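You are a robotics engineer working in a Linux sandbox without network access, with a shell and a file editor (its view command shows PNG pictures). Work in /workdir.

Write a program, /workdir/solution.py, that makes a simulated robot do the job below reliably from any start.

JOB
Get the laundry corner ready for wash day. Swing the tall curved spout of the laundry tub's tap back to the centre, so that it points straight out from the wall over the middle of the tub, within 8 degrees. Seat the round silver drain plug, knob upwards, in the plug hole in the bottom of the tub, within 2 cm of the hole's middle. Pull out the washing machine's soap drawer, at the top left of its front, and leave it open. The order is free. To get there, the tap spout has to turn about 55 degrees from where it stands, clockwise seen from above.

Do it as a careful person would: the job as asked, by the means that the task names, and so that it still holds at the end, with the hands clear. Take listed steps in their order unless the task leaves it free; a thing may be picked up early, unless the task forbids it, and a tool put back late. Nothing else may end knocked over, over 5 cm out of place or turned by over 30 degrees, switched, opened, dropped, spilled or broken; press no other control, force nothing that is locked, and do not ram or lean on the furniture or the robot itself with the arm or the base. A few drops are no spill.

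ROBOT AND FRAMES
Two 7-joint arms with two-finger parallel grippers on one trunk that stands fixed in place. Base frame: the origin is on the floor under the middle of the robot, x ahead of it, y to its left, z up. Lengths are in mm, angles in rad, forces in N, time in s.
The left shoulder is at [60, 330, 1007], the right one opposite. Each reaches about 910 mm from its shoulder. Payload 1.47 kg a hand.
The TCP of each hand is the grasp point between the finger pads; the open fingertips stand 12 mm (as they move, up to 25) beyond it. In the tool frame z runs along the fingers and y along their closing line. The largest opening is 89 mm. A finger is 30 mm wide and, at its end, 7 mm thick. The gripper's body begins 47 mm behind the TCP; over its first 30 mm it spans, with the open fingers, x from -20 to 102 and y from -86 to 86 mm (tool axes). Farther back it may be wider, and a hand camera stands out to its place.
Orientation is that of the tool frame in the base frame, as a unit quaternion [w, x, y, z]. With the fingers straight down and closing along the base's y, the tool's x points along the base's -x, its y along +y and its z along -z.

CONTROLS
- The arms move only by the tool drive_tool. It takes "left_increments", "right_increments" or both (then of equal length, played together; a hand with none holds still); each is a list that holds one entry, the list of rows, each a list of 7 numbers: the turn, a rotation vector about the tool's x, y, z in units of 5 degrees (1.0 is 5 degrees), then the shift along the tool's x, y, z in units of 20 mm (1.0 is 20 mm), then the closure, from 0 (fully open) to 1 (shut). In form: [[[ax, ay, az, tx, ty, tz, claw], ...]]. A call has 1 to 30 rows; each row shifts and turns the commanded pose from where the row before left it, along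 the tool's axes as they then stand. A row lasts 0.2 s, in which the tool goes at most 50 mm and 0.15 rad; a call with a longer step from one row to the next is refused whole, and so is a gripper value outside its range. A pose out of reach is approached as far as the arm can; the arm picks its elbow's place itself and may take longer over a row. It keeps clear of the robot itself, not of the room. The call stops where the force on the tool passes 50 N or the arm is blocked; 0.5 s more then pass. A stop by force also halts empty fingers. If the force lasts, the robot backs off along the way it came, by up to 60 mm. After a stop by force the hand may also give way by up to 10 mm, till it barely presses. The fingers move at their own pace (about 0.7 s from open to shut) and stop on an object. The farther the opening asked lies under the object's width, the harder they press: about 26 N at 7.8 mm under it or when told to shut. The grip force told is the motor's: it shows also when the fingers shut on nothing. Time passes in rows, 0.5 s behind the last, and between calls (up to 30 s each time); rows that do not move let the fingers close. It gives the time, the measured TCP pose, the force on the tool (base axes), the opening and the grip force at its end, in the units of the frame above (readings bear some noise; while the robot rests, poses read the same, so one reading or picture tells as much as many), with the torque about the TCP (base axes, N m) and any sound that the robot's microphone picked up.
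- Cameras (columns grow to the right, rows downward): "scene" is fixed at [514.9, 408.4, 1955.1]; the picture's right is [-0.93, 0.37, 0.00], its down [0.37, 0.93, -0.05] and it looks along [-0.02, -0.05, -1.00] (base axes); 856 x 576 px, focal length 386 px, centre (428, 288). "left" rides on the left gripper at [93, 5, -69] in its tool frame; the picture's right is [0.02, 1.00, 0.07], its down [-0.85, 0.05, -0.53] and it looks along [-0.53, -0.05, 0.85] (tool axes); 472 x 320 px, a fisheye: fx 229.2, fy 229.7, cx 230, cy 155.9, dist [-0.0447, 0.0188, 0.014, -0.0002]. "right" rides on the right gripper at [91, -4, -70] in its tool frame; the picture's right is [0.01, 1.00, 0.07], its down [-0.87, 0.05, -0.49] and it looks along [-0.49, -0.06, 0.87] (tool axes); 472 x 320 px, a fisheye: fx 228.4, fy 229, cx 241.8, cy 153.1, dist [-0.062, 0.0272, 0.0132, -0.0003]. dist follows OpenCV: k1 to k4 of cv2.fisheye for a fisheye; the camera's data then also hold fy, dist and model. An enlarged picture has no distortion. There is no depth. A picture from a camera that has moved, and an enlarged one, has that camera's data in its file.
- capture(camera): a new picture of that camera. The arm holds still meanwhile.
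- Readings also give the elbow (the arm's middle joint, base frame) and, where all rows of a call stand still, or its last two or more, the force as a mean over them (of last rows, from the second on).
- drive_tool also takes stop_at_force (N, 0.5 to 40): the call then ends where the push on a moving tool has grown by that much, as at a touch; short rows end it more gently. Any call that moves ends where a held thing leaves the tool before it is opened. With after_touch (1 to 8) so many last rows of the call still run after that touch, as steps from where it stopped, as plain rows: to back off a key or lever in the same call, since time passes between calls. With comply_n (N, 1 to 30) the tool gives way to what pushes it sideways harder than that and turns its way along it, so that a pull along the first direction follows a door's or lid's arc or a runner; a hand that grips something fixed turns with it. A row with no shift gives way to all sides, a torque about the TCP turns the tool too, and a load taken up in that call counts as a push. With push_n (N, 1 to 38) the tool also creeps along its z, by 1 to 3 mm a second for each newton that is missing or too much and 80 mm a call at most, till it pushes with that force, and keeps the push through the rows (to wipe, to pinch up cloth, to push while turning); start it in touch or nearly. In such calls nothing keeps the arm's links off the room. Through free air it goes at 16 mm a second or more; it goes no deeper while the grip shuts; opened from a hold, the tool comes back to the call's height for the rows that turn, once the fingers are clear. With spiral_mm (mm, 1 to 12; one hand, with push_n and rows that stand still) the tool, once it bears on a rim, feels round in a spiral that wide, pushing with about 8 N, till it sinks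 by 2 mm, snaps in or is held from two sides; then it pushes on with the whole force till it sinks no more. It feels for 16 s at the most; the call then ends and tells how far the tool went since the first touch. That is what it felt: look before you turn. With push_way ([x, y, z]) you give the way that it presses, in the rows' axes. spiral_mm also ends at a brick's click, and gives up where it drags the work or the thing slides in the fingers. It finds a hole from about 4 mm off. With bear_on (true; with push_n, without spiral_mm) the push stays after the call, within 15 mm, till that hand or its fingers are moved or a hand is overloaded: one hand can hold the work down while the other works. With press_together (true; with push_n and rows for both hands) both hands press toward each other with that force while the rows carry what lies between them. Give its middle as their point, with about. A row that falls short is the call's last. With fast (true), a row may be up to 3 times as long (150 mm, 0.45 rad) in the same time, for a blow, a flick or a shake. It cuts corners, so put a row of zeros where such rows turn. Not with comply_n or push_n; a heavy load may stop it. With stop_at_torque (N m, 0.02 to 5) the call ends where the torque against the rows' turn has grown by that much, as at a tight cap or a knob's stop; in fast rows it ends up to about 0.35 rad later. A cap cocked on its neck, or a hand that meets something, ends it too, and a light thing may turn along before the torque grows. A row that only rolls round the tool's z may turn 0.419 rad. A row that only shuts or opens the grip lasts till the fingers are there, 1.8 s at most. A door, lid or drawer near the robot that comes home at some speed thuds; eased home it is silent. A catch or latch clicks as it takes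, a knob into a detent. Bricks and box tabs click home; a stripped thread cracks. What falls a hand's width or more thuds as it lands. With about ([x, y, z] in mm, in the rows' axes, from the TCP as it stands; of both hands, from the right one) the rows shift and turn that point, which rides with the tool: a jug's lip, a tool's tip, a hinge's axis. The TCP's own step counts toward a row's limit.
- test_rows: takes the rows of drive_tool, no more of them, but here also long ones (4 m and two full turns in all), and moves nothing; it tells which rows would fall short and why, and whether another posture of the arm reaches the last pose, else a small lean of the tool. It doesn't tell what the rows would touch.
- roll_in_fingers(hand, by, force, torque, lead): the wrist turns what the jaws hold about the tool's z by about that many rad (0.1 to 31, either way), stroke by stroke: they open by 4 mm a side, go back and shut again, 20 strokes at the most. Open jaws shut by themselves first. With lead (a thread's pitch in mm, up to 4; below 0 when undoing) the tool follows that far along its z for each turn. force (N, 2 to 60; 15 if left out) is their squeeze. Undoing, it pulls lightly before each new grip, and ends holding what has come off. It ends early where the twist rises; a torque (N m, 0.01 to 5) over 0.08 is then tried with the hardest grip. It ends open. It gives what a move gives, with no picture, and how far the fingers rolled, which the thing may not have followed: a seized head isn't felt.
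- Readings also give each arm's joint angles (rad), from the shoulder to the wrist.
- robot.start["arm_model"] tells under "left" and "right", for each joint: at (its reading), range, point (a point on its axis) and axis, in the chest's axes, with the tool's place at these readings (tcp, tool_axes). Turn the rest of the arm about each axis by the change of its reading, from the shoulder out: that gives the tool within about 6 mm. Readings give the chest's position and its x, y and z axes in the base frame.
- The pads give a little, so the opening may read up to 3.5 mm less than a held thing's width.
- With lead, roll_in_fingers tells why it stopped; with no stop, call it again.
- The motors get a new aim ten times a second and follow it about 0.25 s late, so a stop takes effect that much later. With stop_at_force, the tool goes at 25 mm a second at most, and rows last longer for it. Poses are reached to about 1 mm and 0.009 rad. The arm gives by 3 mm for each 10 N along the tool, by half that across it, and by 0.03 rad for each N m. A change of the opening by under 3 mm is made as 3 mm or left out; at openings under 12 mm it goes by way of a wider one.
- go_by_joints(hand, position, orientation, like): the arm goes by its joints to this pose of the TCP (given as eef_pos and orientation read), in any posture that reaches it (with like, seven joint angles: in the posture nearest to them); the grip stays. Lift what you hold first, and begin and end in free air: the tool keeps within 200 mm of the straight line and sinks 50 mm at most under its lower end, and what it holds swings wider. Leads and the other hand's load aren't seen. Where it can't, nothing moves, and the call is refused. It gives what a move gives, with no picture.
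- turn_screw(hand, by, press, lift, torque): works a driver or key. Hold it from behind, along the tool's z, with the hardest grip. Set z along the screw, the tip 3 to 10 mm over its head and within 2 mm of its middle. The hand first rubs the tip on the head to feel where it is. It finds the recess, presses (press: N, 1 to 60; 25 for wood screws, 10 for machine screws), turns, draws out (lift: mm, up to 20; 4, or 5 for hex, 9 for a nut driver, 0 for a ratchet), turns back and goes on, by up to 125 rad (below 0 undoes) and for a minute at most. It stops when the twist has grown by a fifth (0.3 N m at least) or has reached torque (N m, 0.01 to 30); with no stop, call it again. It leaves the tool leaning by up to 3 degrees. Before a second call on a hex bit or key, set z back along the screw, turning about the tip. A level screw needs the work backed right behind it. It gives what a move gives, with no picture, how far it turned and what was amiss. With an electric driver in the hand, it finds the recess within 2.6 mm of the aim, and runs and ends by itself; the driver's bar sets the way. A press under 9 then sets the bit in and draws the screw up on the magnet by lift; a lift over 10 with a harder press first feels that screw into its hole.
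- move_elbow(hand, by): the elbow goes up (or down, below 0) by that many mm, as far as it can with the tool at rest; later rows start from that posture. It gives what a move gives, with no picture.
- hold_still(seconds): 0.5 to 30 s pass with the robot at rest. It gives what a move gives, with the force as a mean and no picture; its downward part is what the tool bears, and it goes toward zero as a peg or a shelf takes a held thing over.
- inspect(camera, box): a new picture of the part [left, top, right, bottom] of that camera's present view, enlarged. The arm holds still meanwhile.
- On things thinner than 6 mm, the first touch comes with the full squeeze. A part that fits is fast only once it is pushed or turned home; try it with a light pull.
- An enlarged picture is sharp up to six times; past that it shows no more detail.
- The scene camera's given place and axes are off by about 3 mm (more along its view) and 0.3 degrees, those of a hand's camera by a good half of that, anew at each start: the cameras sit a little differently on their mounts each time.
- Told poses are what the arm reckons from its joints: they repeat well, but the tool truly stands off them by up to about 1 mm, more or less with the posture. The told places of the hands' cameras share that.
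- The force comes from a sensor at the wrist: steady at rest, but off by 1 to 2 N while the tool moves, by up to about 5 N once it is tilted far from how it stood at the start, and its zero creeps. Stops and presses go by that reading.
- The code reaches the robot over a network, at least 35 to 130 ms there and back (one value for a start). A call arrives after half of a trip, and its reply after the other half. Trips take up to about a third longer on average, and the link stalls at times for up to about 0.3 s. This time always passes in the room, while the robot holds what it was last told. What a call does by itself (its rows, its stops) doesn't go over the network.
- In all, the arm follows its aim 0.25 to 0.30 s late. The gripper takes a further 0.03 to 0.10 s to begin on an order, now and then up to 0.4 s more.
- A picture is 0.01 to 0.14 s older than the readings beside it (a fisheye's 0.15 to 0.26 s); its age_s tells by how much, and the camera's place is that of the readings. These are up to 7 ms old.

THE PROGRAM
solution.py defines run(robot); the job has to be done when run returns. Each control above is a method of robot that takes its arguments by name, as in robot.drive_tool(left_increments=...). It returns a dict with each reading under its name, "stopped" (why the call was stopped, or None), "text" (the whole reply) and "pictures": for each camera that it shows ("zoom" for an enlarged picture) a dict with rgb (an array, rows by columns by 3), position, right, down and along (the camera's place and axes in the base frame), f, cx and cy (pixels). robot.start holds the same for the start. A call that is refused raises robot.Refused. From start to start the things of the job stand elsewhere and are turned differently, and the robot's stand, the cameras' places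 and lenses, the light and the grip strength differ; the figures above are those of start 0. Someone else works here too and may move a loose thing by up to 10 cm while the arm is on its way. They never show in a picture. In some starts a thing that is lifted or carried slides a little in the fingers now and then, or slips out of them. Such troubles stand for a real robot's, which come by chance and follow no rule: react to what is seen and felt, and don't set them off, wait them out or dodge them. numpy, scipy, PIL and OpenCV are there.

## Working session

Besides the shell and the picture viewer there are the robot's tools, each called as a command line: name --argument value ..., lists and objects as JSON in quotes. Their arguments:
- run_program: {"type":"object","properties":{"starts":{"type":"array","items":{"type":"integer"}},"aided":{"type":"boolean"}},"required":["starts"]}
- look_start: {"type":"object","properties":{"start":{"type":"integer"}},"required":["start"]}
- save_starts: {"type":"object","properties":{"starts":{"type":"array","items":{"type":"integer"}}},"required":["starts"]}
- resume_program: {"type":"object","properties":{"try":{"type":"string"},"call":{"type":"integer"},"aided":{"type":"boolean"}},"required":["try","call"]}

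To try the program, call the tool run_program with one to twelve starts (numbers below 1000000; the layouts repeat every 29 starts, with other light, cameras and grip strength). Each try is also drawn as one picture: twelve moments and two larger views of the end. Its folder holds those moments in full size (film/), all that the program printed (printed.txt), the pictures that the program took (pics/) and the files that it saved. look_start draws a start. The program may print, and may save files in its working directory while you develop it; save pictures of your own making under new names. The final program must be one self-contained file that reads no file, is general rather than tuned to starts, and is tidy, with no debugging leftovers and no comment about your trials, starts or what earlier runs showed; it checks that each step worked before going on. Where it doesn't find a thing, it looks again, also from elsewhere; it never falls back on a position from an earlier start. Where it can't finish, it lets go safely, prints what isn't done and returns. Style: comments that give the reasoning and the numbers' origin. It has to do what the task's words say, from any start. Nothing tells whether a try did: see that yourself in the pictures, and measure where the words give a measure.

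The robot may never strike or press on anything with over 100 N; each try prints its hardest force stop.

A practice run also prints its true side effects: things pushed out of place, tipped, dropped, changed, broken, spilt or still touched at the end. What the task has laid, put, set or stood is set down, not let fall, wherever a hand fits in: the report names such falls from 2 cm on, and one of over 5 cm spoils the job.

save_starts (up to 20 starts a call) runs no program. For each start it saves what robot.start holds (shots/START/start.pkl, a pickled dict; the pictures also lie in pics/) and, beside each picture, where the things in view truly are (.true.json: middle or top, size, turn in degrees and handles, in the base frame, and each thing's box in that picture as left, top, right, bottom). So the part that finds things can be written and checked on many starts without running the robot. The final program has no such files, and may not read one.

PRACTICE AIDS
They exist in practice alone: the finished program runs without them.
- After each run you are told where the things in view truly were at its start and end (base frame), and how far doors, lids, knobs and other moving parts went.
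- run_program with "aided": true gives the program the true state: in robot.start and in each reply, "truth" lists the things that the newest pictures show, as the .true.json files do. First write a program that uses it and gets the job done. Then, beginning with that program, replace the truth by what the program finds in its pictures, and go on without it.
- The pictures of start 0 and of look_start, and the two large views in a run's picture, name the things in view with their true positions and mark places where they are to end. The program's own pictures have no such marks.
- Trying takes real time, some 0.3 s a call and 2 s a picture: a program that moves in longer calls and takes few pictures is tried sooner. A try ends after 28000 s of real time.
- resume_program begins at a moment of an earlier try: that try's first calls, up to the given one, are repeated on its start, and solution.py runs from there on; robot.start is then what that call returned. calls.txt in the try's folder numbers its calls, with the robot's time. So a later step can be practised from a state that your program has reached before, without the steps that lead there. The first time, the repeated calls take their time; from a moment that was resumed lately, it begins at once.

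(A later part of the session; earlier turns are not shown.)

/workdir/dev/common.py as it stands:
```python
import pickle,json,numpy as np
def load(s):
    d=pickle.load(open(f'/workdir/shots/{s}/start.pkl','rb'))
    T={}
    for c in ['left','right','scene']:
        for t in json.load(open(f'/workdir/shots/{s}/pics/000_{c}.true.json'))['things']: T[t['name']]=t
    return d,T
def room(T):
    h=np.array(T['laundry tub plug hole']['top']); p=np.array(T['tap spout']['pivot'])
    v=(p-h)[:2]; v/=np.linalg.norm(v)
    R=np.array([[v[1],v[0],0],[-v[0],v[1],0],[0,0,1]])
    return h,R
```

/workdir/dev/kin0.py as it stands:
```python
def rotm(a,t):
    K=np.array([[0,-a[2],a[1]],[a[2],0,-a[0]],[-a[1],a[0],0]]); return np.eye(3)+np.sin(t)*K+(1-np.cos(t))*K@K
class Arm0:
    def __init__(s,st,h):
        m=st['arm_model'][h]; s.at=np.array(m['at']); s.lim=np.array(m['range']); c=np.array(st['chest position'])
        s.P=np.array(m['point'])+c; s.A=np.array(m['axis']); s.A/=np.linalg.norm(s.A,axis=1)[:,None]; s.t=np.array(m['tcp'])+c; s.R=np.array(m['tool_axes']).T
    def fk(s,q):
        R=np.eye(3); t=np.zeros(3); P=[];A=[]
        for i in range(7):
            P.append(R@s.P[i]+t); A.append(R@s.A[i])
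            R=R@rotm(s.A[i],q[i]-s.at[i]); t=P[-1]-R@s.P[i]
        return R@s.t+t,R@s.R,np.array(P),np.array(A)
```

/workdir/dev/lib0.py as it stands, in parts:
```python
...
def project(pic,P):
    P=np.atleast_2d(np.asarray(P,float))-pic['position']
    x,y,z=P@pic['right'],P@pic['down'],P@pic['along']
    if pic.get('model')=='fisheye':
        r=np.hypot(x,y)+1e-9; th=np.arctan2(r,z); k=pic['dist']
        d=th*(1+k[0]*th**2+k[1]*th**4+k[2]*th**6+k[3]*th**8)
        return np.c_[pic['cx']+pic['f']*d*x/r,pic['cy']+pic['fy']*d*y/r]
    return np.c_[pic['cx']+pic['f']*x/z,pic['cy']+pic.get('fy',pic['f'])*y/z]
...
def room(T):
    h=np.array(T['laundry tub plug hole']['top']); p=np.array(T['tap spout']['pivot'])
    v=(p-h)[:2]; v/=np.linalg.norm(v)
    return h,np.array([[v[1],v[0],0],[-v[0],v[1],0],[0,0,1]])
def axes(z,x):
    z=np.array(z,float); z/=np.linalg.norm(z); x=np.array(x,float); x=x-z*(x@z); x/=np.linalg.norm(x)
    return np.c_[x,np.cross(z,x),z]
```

View /workdir/dev/m.png

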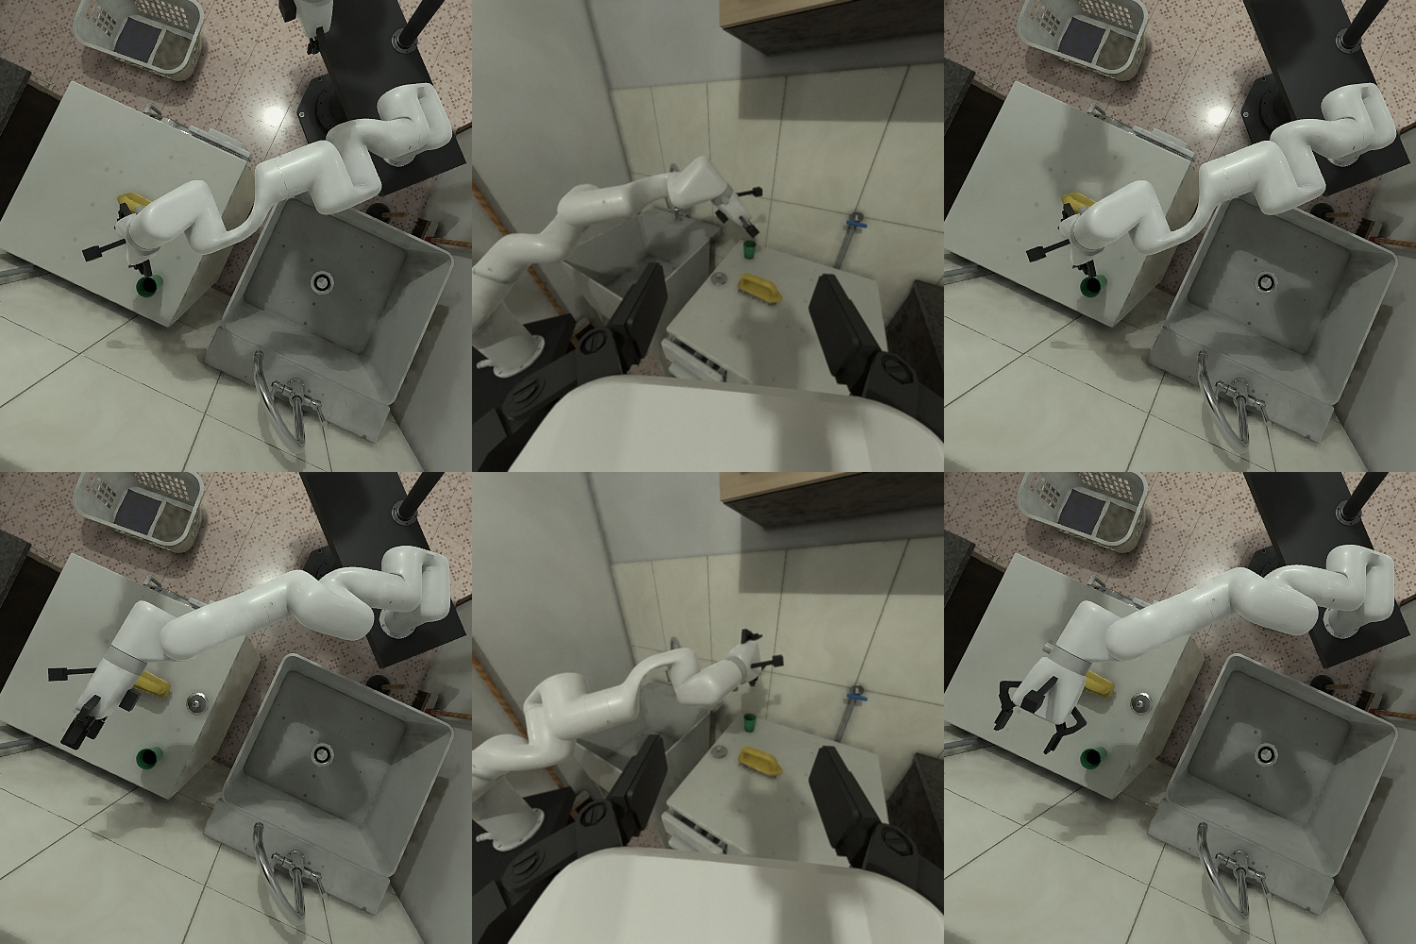

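```bash
cd /workdir && cat > dev/ov.py <<'E'
import sys; sys.path.insert(0,'/workdir/dev')
from common import *
from lib0 import project
import cv2, itertools
exec(open('/workdir/dev/kin0.py').read())
B=[(0,0,0,-225,63),(0,0,0,-150,50),
(1,0,0,-85,48),(1,0,50,-50,48),(1,0,50,0,50),
(2,0,-20,0,52),(2,0,-35,70,40),(2,0,-10,130,44),(2,0,0,180,46),
(3,5,0,215,48),(3,25,45,250,46),(3,52,48,293,46),
(4,52,-10,293,48),(4,15,-10,330,46),(4,-22,0,375,46),(4,-25,0,425,42),
(5,-25,0,470,40),(5,-25,20,520,38),(5,-25,55,570,36),(5,-25,55,635,40),
(6,-25,0,635,42),(6,-60,-10,630,42),(6,-98,0,622,44),(6,-101,0,670,42),
(7,-101,0,715,40),(7,-101,0,750,38),(7,-101,25,790,28),(7,-101,-25,790,28),(7,-101,60,825,26),(7,-101,-60,825,26),(7,-150,0,785,16),(7,-194,0,808,22),(7,-101,52,875,17),(7,-101,-52,875,17)]
def spheres(a,q,mir):
    p0,R0,P0,A0=a.fk(np.zeros(7)); R=np.eye(3); t=np.zeros(3); F=[(R,t)]
    for i in range(7):
        p=R@P0[i]+t; R=R@rotm(A0[i],q[i]); t=p-R@P0[i]; F.append((R,t))
    return [(F[b[0]][0]@(P0[0]+np.array(b[1:4])*[1,mir,1])+F[b[0]][1],b[4]) for b in B]
def draw(pic,st,s,k=1.0):
    d,T=load(s); h,R=room(T)
    im=cv2.resize(pic['rgb'][...,::-1].copy(),None,fx=k,fy=k)
    for hd in('left','right'):
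        for c,r in spheres(Arm0(d,hd),st[hd+'_joint angles'],1):
            z=(c-pic['position'])@pic['along']
            if z>250: cv2.circle(im,tuple((project(pic,c)[0]*k).astype(int)),int(k*r*pic['f']/z),(0,0,255),1)
    def box(lo,hi,f):
        for i in range(3):
            for a,b in itertools.product((0,1),repeat=2):
                P=np.zeros((30,3)); P[:,i]=np.linspace(lo[i],hi[i],30); P[:,(i+1)%3]=(lo,hi)[a][(i+1)%3]; P[:,(i+2)%3]=(lo,hi)[b][(i+2)%3]
                P=f(P); P=P[(P-pic['position'])@pic['along']>50]
                if len(P): cv2.polylines(im,[(project(pic,P)*k).astype(np.int32)],False,(255,128,0),1)
    f=lambda P:P@R.T+h
    box((560,5,1040),(1500,325,1700),f); box((-130,-420,725),(130,420,740),lambda P:P); box((-120,-20,740),(-80,20,1800),lambda P:P)
    box((-425,-365,-500),(-250,-325,950),f); box((-425,-720,740),(-335,-420,980),f); box((1115,-240,-550),(1700,325,350),f)
    return im
log=pickle.load(open('/workdir/runs/008_start0/log.pkl','rb'))
a=draw(log[0]['pictures']['scene'],log[0],0,1.4)[100:640,230:880]
b=draw(log[6]['pictures']['scene'],log[6],0,1.4)[100:640,230:880]
c=draw(log[2]['pictures']['zoom'],log[2],0,1.5)[:540,:650]
d=load(5)[0]; e=draw(d['pictures']['scene'],d,5)[36:,:650]
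d=load(1)[0]; g=draw(d['pictures']['scene'],d,1)[36:,:650]
d=load(3)[0]; i=draw(d['pictures']['scene'],d,3)[36:,206:]
cv2.imwrite('/workdir/dev/m.png',np.vstack([np.hstack([a,b]),np.hstack([c,e]),np.hstack([g,i])]))
E
python3 dev/ov.py
```

```text
Traceback (most recent call last):
  File "/workdir/dev/ov.py", line 37, in <module>
    a=draw(log[0]['pictures']['scene'],log[0],0,1.4)[100:640,230:880]
      ~~~~^^^^^^^^^^^^^^^^^^^^^^^^^^^^^^^^^^^^^^^^^^
  File "/workdir/dev/ov.py", line 23, in draw
    for c,r in spheres(Arm0(d,hd),st[hd+'_joint angles'],1):
                                  ~~^^^^^^^^^^^^^^^^^^^^
KeyError: 'left_joint angles'
```

View /workdir/dev/m.png

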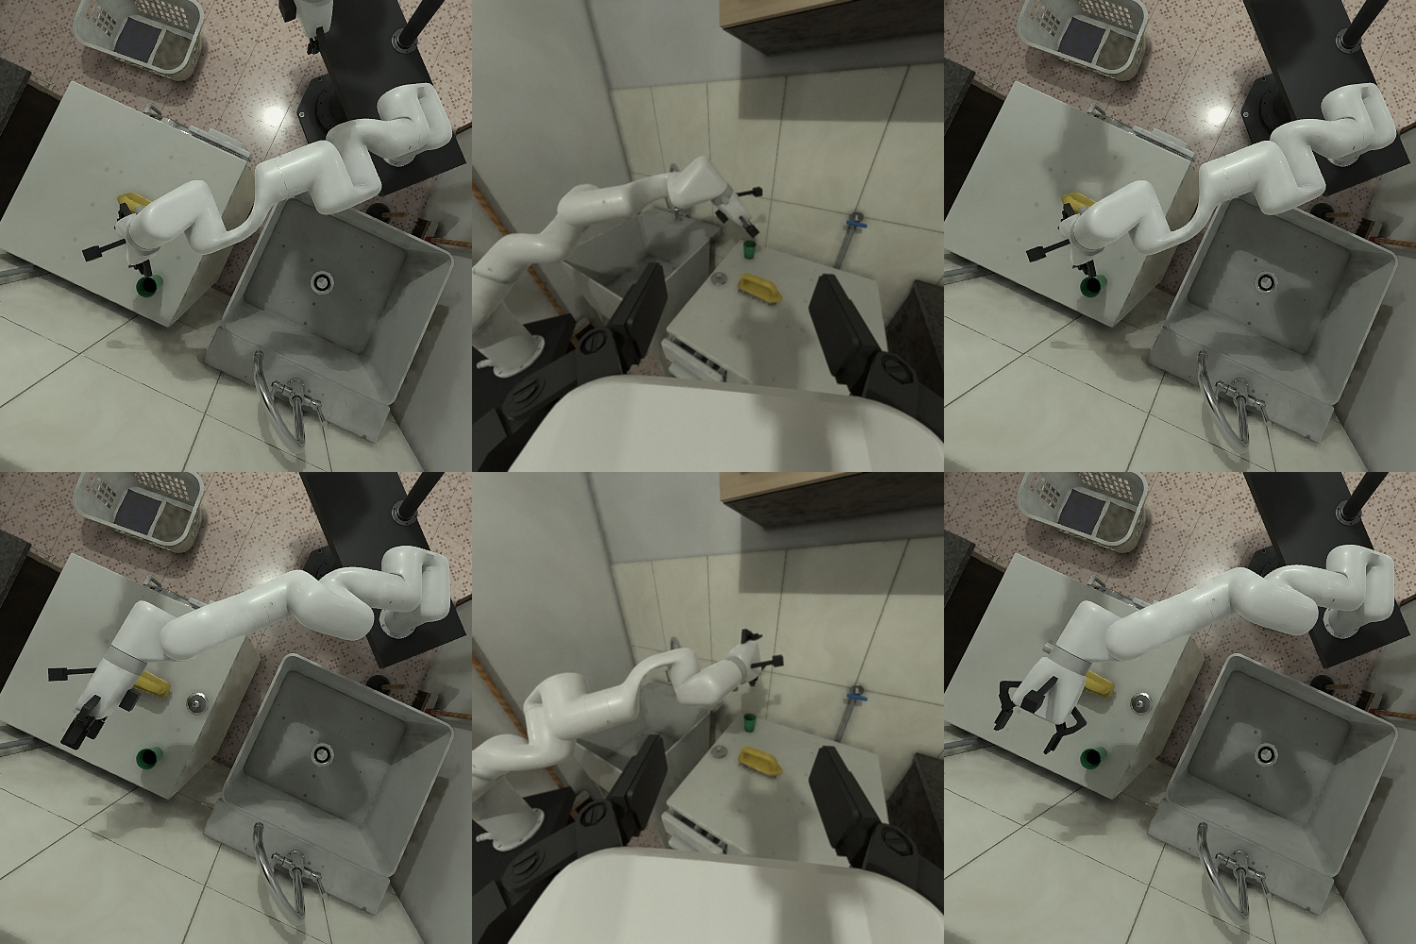

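```bash
cd /workdir && python3 - <<'E'
s=open('dev/ov.py').read()
s=s.replace("a=draw(log[0]","""for i in (0,2,6): log[i]['left_joint angles']=[-0.005, 0.894, 0.009, 0.611, -0.003, 0.998, -0.005] if i<6 else [0.408, 1.047, -1.019, 0.618, -0.579, 0.585, 1.564]; log[i]['right_joint angles']=[0.065, 0.103, -0.072, 1.494, 1.573, 1.208, -1.564]
a=draw(log[0]""")
s=s.replace("np.vstack([np.hstack([a,b]),np.hstack([c,e]),np.hstack([g,i])])","np.vstack([np.hstack([a,b,c]),np.hstack([e,g,i])])")
open('dev/ov.py','w').write(s)
E
python3 dev/ov.py && echo ok
```

```text
ok
```

View /workdir/dev/m.png

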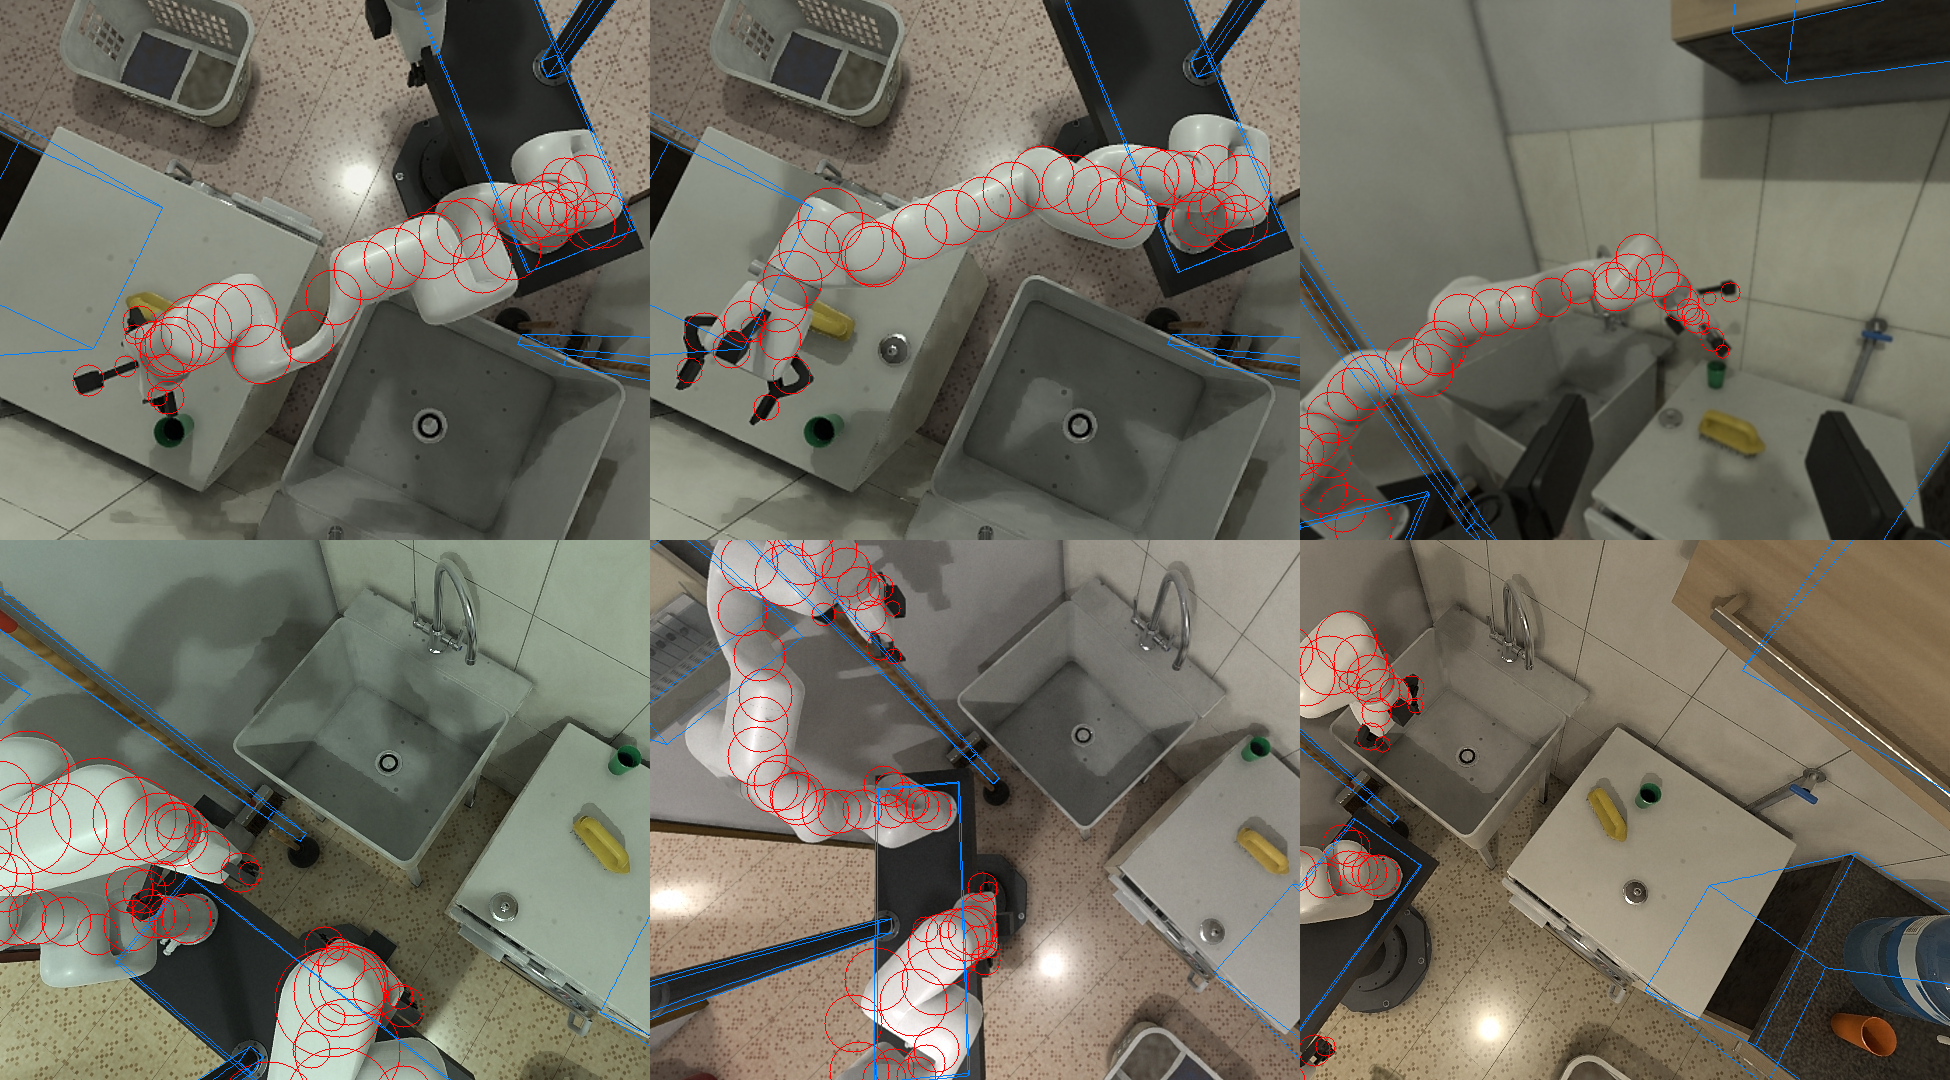

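```bash
cd /workdir && cat > dev/tri.py <<'E'
import sys; sys.path.insert(0,'/workdir/dev')
from common import *
import cv2
np.set_printoptions(precision=1,suppress=True,linewidth=200)
def pj(f):
    p={k:(np.array(v) if isinstance(v,list) else v) for k,v in json.load(open(f[:-4]+'.json')).items()}; p['rgb']=cv2.imread(f)[...,::-1].copy(); return p
def ray(p,u,v,s):
    h,R=room(load(s)[1]); d=p['along']+p['right']*(u+.5-p['cx'])/p['f']+p['down']*(v+.5-p['cy'])/p['f']; return R.T@(p['position']-h),R.T@d/np.linalg.norm(d)
def tri(rs):
    A=sum(np.eye(3)-np.outer(d,d) for o,d in rs); b=sum((np.eye(3)-np.outer(d,d))@o for o,d in rs); P=np.linalg.solve(A,b)
    return P,[round(float(np.linalg.norm(np.cross(P-o,d))),1) for o,d in rs]
def hit(r,ax,val): o,d=r; return o+d*(val-o[ax])/d[ax]
sc=lambda s,u,v: ray(load(s)[0]['pictures']['scene'],u,v,s)
if __name__=='__main__':
    print('cab',tri([sc(3,579,92),sc(4,612,105),sc(5,724,84),sc(0,130,397),sc(1,785,178)]))
    print('cab handle',tri([sc(3,620,105),sc(4,720,130),sc(5,828,113)]))
    print('broom red',tri([sc(0,830,364),sc(3,45,107),sc(5,12,122)]),'foot',tri([sc(0,583,328),sc(3,257,283),sc(5,254,298),sc(1,312,240)]))
    print('counter',tri([sc(0,161,153),sc(3,654,568)]))
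    P='/workdir/runs/007_start0/pics/'; a=pj(P+'008_zoom.png'); b=pj(P+'011_zoom.png')
    for n,u,v in [('ledge top front L',(307,501),(816,567)),('ledge top front R',(155,595),(614,553)),('ledge top back L',(331,527),(812,599)),('ledge top back R',(178,626),(617,583)),('ledge bot front L',(303,485),(818,545)),('ledge bot front R',(156,579),(622,527)),('panel top front L',(420,543),(888,692)),('panel top front R',(126,727),(516,655)),('panel top back L',(432,560),(886,708)),('panel bot front L',(392,462),(889,568)),('lid L',(464,597),(888,757))]:
        print(n,tri([ray(a,u[0],u[1]-317,0),ray(b,v[0]-472,v[1]-317,0)]))
    d=load(0)[0]['pictures']['scene']
    for u,v in[(531,283),(623,249)]:
        r=d['along']+d['right']*(u-d['cx'])/d['f']+d['down']*(v-d['cy'])/d['f']; print('plate',hit((d['position'],r),2,740))
    z=pj(P+'033_zoom.png')
    print('disc',[hit(ray(z,u-472,v-789,0),2,305) for u,v in[(567,962),(870,965),(718,845),(718,1080)]])
    print('knob',[hit(ray(z,u-472,v-789,0),2,324) for u,v in[(661,1030),(755,1030),(708,991),(708,1076)]], 'stem',[hit(ray(z,u-472,v-789,0),2,310) for u,v in[(686,990),(737,990),(711,970)]])
    z=pj(P+'026_zoom.png')
    print('drain',[hit(ray(z,u,v-789,0),2,0) for u,v in[(80,1035),(399,1035),(130,1040),(346,1040),(166,1043),(309,1043),(238,937),(238,1144),(238,976),(238,1115)]])
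E
python3 dev/tri.py
```

```text
cab (array([ 449.7,   25.9, 1056.8]), [2.7, 3.9, 1.8, 4.2, 3.3])
cab handle (array([ 505.4,  -17.6, 1112.2]), [4.8, 6.1, 10.3])
broom red (array([-382.6, -347.6,  792.9]), [16.5, 12.0, 4.6]) foot (array([-391.7, -347. , -237.8]), [1.4, 10.1, 2.5, 7.0])
counter (array([1269.2, -263.5,  114.8]), [21.8, 21.8])
ledge top front L (array([ 460.2, -324.5,  206.6]), [0.9, 0.9])
ledge top front R (array([ 573.6, -334.9,  219.3]), [2.8, 2.8])
ledge top back L (array([ 459.9, -302.5,  211.2]), [0.1, 0.1])
ledge top back R (array([ 576.6, -308.1,  219.4]), [1.1, 1.1])
ledge bot front L (array([ 460.2, -325.7,  189.3]), [1.0, 1.0])
ledge bot front R (array([ 577.6, -330. ,  192.6]), [2.0, 2.0])
panel top front L (array([ 414. , -296.3,  266. ]), [0.9, 0.9])
panel top front R (array([ 618.9, -304.9,  277.5]), [0.2, 0.2])
panel top back L (array([ 414.1, -286. ,  269.6]), [0.4, 0.4])
panel bot front L (array([ 413.5, -294.7,  172. ]), [1.1, 1.1])
lid L (array([ 410.6, -269. ,  288.6]), [0.8, 0.8])
plate [184.9 457.5 740. ]
plate [-127.   465.4  740. ]
disc [array([478. , -38.1, 305. ]), array([425.1,   5.4, 305. ]), array([430.3, -39.8, 305. ]), array([476.3,  12.3, 305. ])]
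knob [array([460.8, -21.7, 324. ]), array([445.5,  -9.6, 324. ]), array([446. , -23.6, 324. ]), array([462.2,  -5.4, 324. ])] stem [array([458.9, -17.9, 310. ]), array([450. , -10.8, 310. ]), array([450.6, -18.8, 310. ])]
drain [array([44.4, -0.5,  0. ]), array([-46.1,  -4.2,   0. ]), array([30. ,  0.4,  0. ]), array([-31.5,  -2.2,   0. ]), array([19.6,  0.8,  0. ]), array([-21.1,  -0.8,   0. ]), array([  0.2, -29.6,   0. ]), array([-2.2, 31.5,  0. ]), array([ -0.2, -19.1,   0. ]), array([-1.8, 22.1,  0. ])]
```

```bash
mkdir -p /workdir/src && cd /workdir && cat > src/a_head.py <<'E'
"""Get the laundry corner ready: centre the tap's spout, seat the plug, pull out the soap drawer.

The tub and the washing machine are found by fitting their outlines to the pictures. That gives
the "corner frame": origin in the middle of the plug hole, x along the wall towards the machine,
y into the wall, z up. Spout, plug and drawer are each looked for just before they are handled,
and looked at again afterwards. The arms don't avoid the room by themselves, so every move is
first tried on a model of the arm and the furniture. Lengths are in mm.
"""
import itertools

import cv2
import numpy as np
from scipy.ndimage import map_coordinates
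from scipy.optimize import least_squares
from scipy.spatial.transform import Rotation

X, Y, Z = np.eye(3)
HANDS = ("left", "right")

# Shapes of the things in the corner frame, triangulated from pictures of them.
RIM_Z, RIM_WIDTH = 320, 9
TUB_HALF, TUB_FRONT, TUB_BACK = 278, -275, 208
WALL_Y, SIDE_WALL_X = 325, -425
DRAIN_RINGS = (20.4, 30.7, 45.0)    # the black gap's two edges, and the chrome ring's outside
TOP_Z = 300                         # the machine's top
TOP_LEFT, TOP_RIGHT, TOP_FRONT, TOP_BACK = 407, 1003, -272, 277
PIVOT = np.array([0.0, 272, 0])     # the spout's upright axis
SPOUT_REACH, SPOUT_BEND_Z, SPOUT_MOUTH_Z, TUBE_R = 190, 565, 520, 11
PANEL_X, PANEL_Z = (416, 624), (172, 270)     # the drawer's front panel
PANEL_Y, PANEL_THICK = -274, 14               # its face, when shut
LEDGE_X, LEDGE_Z, LEDGE_DEPTH = (461, 579), (191, 211), 24    # its handle, a level ledge
PLUG_R, PLUG_RIM_Z, KNOB_Z, KNOB_WIDTH = 34, 4, 23, 19.5


# ---------------------------------------------------------------- geometry

def unit(v):
    return v / (np.linalg.norm(v, axis=-1, keepdims=True) + 1e-12)


def turn(axis, degrees):
    return Rotation.from_rotvec(np.radians(degrees) * axis).as_matrix()


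def bearing(v):
    return np.degrees(np.arctan2(v[1], v[0]))


class Frame:
    """An upright frame, given in the robot's base frame."""

    def __init__(self, x, y, z, yaw):
        self.numbers = np.array([x, y, z, yaw], float)
        self.origin, self.axes = self.numbers[:3], turn(Z, yaw)

    def to_base(self, points):
        return points @ self.axes.T + self.origin

    def from_base(self, points):
        return (points - self.origin) @ self.axes


E
cat > src/b_see.py <<'E'
# ---------------------------------------------------------------- outlines
# An outline is an array with a row for each point: its place (3), the edge's direction (3) and
# the direction in which the picture gets lighter across the edge (3; zero where either may be).

def line(a, b, light=0 * X, step=10):
    a, b = np.array(a, float), np.array(b, float)
    points = np.linspace(a, b, max(2, int(np.linalg.norm(b - a) / step)))
    return np.hstack([points, np.tile(np.r_[unit(b - a), light], (len(points), 1))])


def ring(radius, z=0, light_outside=0, count=48):
    angles = np.linspace(0, 2 * np.pi, count, endpoint=False)
    out = np.c_[np.cos(angles), np.sin(angles), 0 * angles]
    return np.hstack([radius * out + z * Z, np.cross(Z, out), light_outside * out])


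def moved(outline, shift, axes=np.eye(3)):
    result = (outline.reshape(-1, 3) @ axes.T).reshape(-1, 9)
    result[:, :3] += shift
    return result


def furniture_outline():
    """The machine's top and the tub's rim, both lighter than what lies beside them."""
    left, right, front, back = TOP_LEFT, TOP_RIGHT, TOP_FRONT, TOP_BACK
    edges = [line((left, front, TOP_Z), (left, back, TOP_Z), X),
             line((right, front, TOP_Z), (right, back, TOP_Z), -X),
             line((left, front, TOP_Z), (right, front, TOP_Z), Y),
             line((left, back, TOP_Z), (right, back, TOP_Z), -Y)]
    for inset, sign in ((0, 1), (RIM_WIDTH, -1)):
        x, y, corner = TUB_HALF - inset, TUB_FRONT + inset, 35    # the corners are rounded
        edges += [line((-x, y + corner, RIM_Z), (-x, TUB_BACK - corner, RIM_Z), sign * X),
                  line((x, y + corner, RIM_Z), (x, TUB_BACK - corner, RIM_Z), -sign * X),
                  line((corner - x, y, RIM_Z), (x - corner, y, RIM_Z), sign * Y)]
    return np.vstack(edges)


def spout_axis(angle):
    """Points along the middle of the spout; at angle 0 it points straight out from the wall."""
    r = SPOUT_REACH / 2
    bend = np.linspace(0, np.pi, 25)
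    out = np.r_[np.zeros(8), r - r * np.cos(bend), np.full(4, 2 * r)]
    up = np.r_[np.linspace(420, SPOUT_BEND_Z, 9)[:-1], SPOUT_BEND_Z + r * np.sin(bend),
               np.linspace(SPOUT_BEND_Z, SPOUT_MOUTH_Z, 5)[1:]]
    return PIVOT + np.outer(out, turn(Z, angle) @ -Y) + np.outer(up, Z)


def spout_outline(angle, eye):
    """Both sides of the spout's tube as they are seen from the eye."""
    middle = spout_axis(angle)
    along = unit(np.gradient(middle, axis=0))
    side = unit(np.cross(along, middle - eye))
    return np.vstack([np.hstack([middle + s * side, along, 0 * side]) for s in (TUBE_R, -TUBE_R)])


FURNITURE = furniture_outline()
DRAIN = np.vstack([ring(DRAIN_RINGS[0], 0, -1, 24), ring(DRAIN_RINGS[1], 0, 1, 24)])
PLUG = ring(PLUG_R, PLUG_RIM_Z)


# ---------------------------------------------------------------- seeing

class View:
    """A picture, with its camera's place and axes expressed in a given frame."""

    def __init__(self, picture, frame):
        self.picture, self.frame = picture, frame
        self.eye = frame.from_base(np.array(picture["position"], float))
        self.axes = np.array([picture[k] for k in ("right", "down", "along")]) @ frame.axes
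        self.rgb = np.asarray(picture["rgb"], np.float32)
        # Slopes of the logarithm don't depend on how bright the light is.
        grey = cv2.GaussianBlur(np.log(self.rgb.mean(axis=2) + 15), (0, 0), 0.8)
        self.slopes = np.gradient(grey)[::-1]

    def pixels(self, points):
        p = self.picture
        x, y, z = np.moveaxis((points - self.eye) @ self.axes.T, -1, 0)
        if p.get("model") == "fisheye":
            r = np.hypot(x, y) + 1e-9
            a = np.arctan2(r, z)
            scale = a * (1 + sum(k * a ** (2 * i + 2) for i, k in enumerate(p["dist"]))) / r
        else:
            scale = 1 / np.maximum(z, 1)
        # The picture's centre is counted from a pixel's corner, an array index from its middle.
        return np.stack([p["cx"] + p["f"] * x * scale,
                         p["cy"] + p.get("fy", p["f"]) * y * scale], axis=-1) - 0.5

    def plan(self, low, high, z, step):
        """The level plane at height z as if seen from above, and the places of its pixels."""
        x, y = np.meshgrid(np.arange(low[0], high[0], step), np.arange(low[1], high[1], step))
        places = np.dstack([x, y, np.full(x.shape, float(z))])
        shrink = step * self.picture["f"] / np.linalg.norm(places.mean(axis=(0, 1)) - self.eye)
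        source = cv2.GaussianBlur(self.rgb, (0, 0), max(0.5, shrink / 2))
        return cv2.remap(source, self.pixels(places).astype(np.float32), None,
                         cv2.INTER_LINEAR, borderValue=(np.nan,) * 3), places

    def _trace(self, outline):
        """An outline's pixels, their normals (towards the light side) and which have such a side."""
        at = self.pixels(outline[:, :3])
        along = unit(self.pixels(outline[:, :3] + outline[:, 3:6]) - at)
        normal = along[:, ::-1] * [1, -1]
        light = ((self.pixels(outline[:, :3] + outline[:, 6:]) - at) * normal).sum(axis=1)
        return at, np.where(light[:, None] < 0, -normal, normal), outline[:, 6:].any(axis=1)

    def _slope(self, at):
        return np.stack([map_coordinates(s, [at[..., 1], at[..., 0]], order=1)
                         for s in self.slopes], axis=-1)

    def support(self, outline, faint=0.015):
        """How well edges follow the outline: 1 if all along, about 0 on clutter or on nothing."""
        at, normal, sided = self._trace(outline)
        slope = self._slope(at)
        across, whole = (slope * normal).sum(axis=1), (slope ** 2).sum(axis=1)
        agree = (2 * across ** 2 - whole) / (whole + faint ** 2)
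        return np.where(sided & (across < 0), -abs(agree), agree).mean()

    def fit(self, outline_of, numbers, reaches=(6, 3, 2)):
        """Change the numbers until outline_of(numbers) lies on the edges within reach (pixels)."""
        numbers = first = np.array(numbers, float)
        for reach in reaches:
            at, normal, sided = self._trace(outline_of(numbers))
            offsets = np.linspace(-reach, reach, 41)
            probes = at[:, None] + offsets[:, None] * normal[:, None]
            across = (self._slope(probes) * normal[:, None]).sum(axis=2)
            across = np.where(sided[:, None], across, abs(across))
            best = across.argmax(axis=1)
            seen = (across.max(axis=1) > 0.008) & (best > 0) & (best < len(offsets) - 1)
            edge = probes[np.arange(len(best)), best]

            def misfit(n):
                # The faint pull towards the first guess holds what the edges leave open.
                off = ((self.pixels(outline_of(n)[:, :3]) - edge) * normal).sum(axis=1)
                return np.r_[off[seen], 0.02 * (n - first)]

            numbers = least_squares(misfit, numbers, loss="cauchy", f_scale=reach / 4).x
        return numbers

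    def search(self, outlines, low, high, z, step):
        """Slide level outlines over a plane; gives (match, place) at the best place for each."""
        image, places = self.plan(low, high, z, step)
        gy, gx = np.nan_to_num(np.gradient(np.log(image.mean(axis=2) + 15)))
        colour = np.nan_to_num(colourfulness(image))
        # Doubling the slope's angle makes both senses of an edge count alike. All that is
        # searched for is white, grey or silver, so edges beside strong colour don't count.
        field = (gx + 1j * gy) ** 2 / (gx ** 2 + gy ** 2 + 0.02 ** 2)
        field *= cv2.dilate(colour, np.ones((3, 3))) < 0.45
        field = np.dstack([field.real, field.imag]).astype(np.float32)
        found = []
        for outline in outlines:
            cells = np.round(outline[:, :2] / step).astype(int)
            half = abs(cells).max()
            across = -(outline[:, 3] + 1j * outline[:, 4]) ** 2 / len(outline)
            stamp = np.zeros((2 * half + 1, 2 * half + 1, 2), np.float32)
            np.add.at(stamp, (cells[:, 1] + half, cells[:, 0] + half),
                      np.c_[across.real, across.imag])
            padded = np.pad(field, ((half, half), (half, half), (0, 0)))
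            match = cv2.matchTemplate(padded, stamp, cv2.TM_CCORR)
            found.append((match.max(), places.reshape(-1, 3)[match.argmax()]))
        return found


def colourfulness(image):
    """Saturation, with the picture's colour cast (that of its median pixel) taken out."""
    seen = image[np.isfinite(image[..., 0])] + 10
    even = (image + 10) / (np.median(unit(seen), axis=0) if len(seen) else 1)
    return 1 - even.min(axis=2) / even.max(axis=2)


def fit_corner(picture, guess, reaches=(6, 3, 2)):
    """The corner frame as this picture shows it, and how well the picture supports it."""
    view = View(picture, Frame(0, 0, 0, 0))

    def outline_of(n):
        return moved(np.vstack([FURNITURE, DRAIN]), n[:3], turn(Z, n[3]))

    numbers = view.fit(outline_of, guess, reaches)
    return Frame(*numbers), view.support(outline_of(numbers))


def find_corner(picture):
    """Search all places within the arms' reach, and all headings, for the tub and the machine."""
    height = 850    # a washing machine's standard height; the fit then finds the true one
    yaws = np.arange(-180, 180, 2.0)
    middle = FURNITURE[:, :3].mean(axis=0) * [1, 1, 0] + TOP_Z * Z
    outlines = [moved(moved(FURNITURE, -middle), 0, turn(Z, yaw)) for yaw in yaws]
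    found = View(picture, Frame(0, 0, 0, 0)).search(
        outlines, (-700, -1400), (1500, 1400), height, 10)
    fits = []
    for i in np.argsort([-match for match, _ in found])[:6]:
        origin = found[i][1] - turn(Z, yaws[i]) @ middle
        fits.append(fit_corner(picture, [*origin, yaws[i]], (8, 5, 3, 2)))
    return max(fits, key=lambda fit: fit[1])


def spout_angle(view):
    """The spout's angle from the centre (anticlockwise), or None if it doesn't show."""
    angles = np.arange(-80, 80, 0.5)
    support = np.array([view.support(spout_outline(a, view.eye), 0.04) for a in angles])
    return angles[support.argmax()], support.max(), support[abs(angles-angles[support.argmax()])>10].max()


E
cat > dev/t_see.py <<'E'
import sys,time; sys.path.insert(0,'/workdir/dev')
from common import *
exec(open('/workdir/src/a_head.py').read()+open('/workdir/src/b_see.py').read())
np.set_printoptions(precision=2,suppress=True,linewidth=200)
E={k:[] for k in('scene','left','right','spout','plug')}
t=time.time()
for s in range(120):
    d,T=load(s); h,R=room(T); tr=np.r_[h,bearing(R[:,0])]
    f,sup=find_corner(d['pictures']['scene']); E['scene'].append(np.r_[f.numbers-tr,sup])
    for c in HANDS:
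        g,sup=fit_corner(d['pictures'][c],f.numbers); E[c].append(np.r_[g.numbers-tr,sup])
    v=View(d['pictures']['scene'],f)
    E['spout'].append(spout_angle(v))
    (m,p),=v.search([PLUG],(TOP_LEFT-10,TOP_FRONT-10),(TOP_RIGHT+10,TOP_BACK+10),TOP_Z+PLUG_RIM_Z,2)
    E['plug'].append(np.r_[p-Frame(*tr).from_base(np.array(T['plug']['centre'])),m])
print(time.time()-t)
for k,e in E.items():
    e=np.array(e); print(k,'mean',e.mean(0),'sd',e.std(0),'min',e.min(0),e.argmin(0),'max',e.max(0),e.argmax(0))
E
OMP_NUM_THREADS=1 python3 dev/t_see.py
```

```text
208.6378951072693
scene mean [ 0.19 -2.76  0.57  0.1   0.79] sd [4.26 4.71 4.05 0.22 0.09] min [ -9.95 -12.9   -9.96  -0.46   0.57] [85 57 44 90 22] max [10.32  8.85  9.76  0.64  0.95] [79 68 74 92 99]
left mean [-3.62 -0.09  0.21 -0.    0.55] sd [2.91 2.54 3.65 0.22 0.08] min [-14.6   -9.88  -6.95  -0.54   0.39] [ 5 12 32 38 50] max [ 3.15  4.63 16.65  0.5   0.8 ] [ 68 103   3  76  39]
right mean [ -6.14 -10.27   2.97   0.35   0.5 ] sd [2.68 4.04 3.35 0.23 0.07] min [-15.91 -38.8   -5.32  -0.22   0.2 ] [ 59   3  16 113  12] max [ 2.85 -1.72 14.84  1.64  0.67] [ 12 105  84   3 103]
spout mean [53.75  0.5   0.31] sd [2.14 0.08 0.09] min [41.5   0.31  0.13] [ 47  76 118] max [62.5   0.82  0.48] [119 117  28]
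plug mean [-2.65  9.15 -9.42  0.78] sd [12.61 58.47  0.49  0.06] min [ -9.13  -3.69 -10.     0.56] [111  73  31  77] max [126.17 409.38  -9.     0.91] [77 77 24  4]
```

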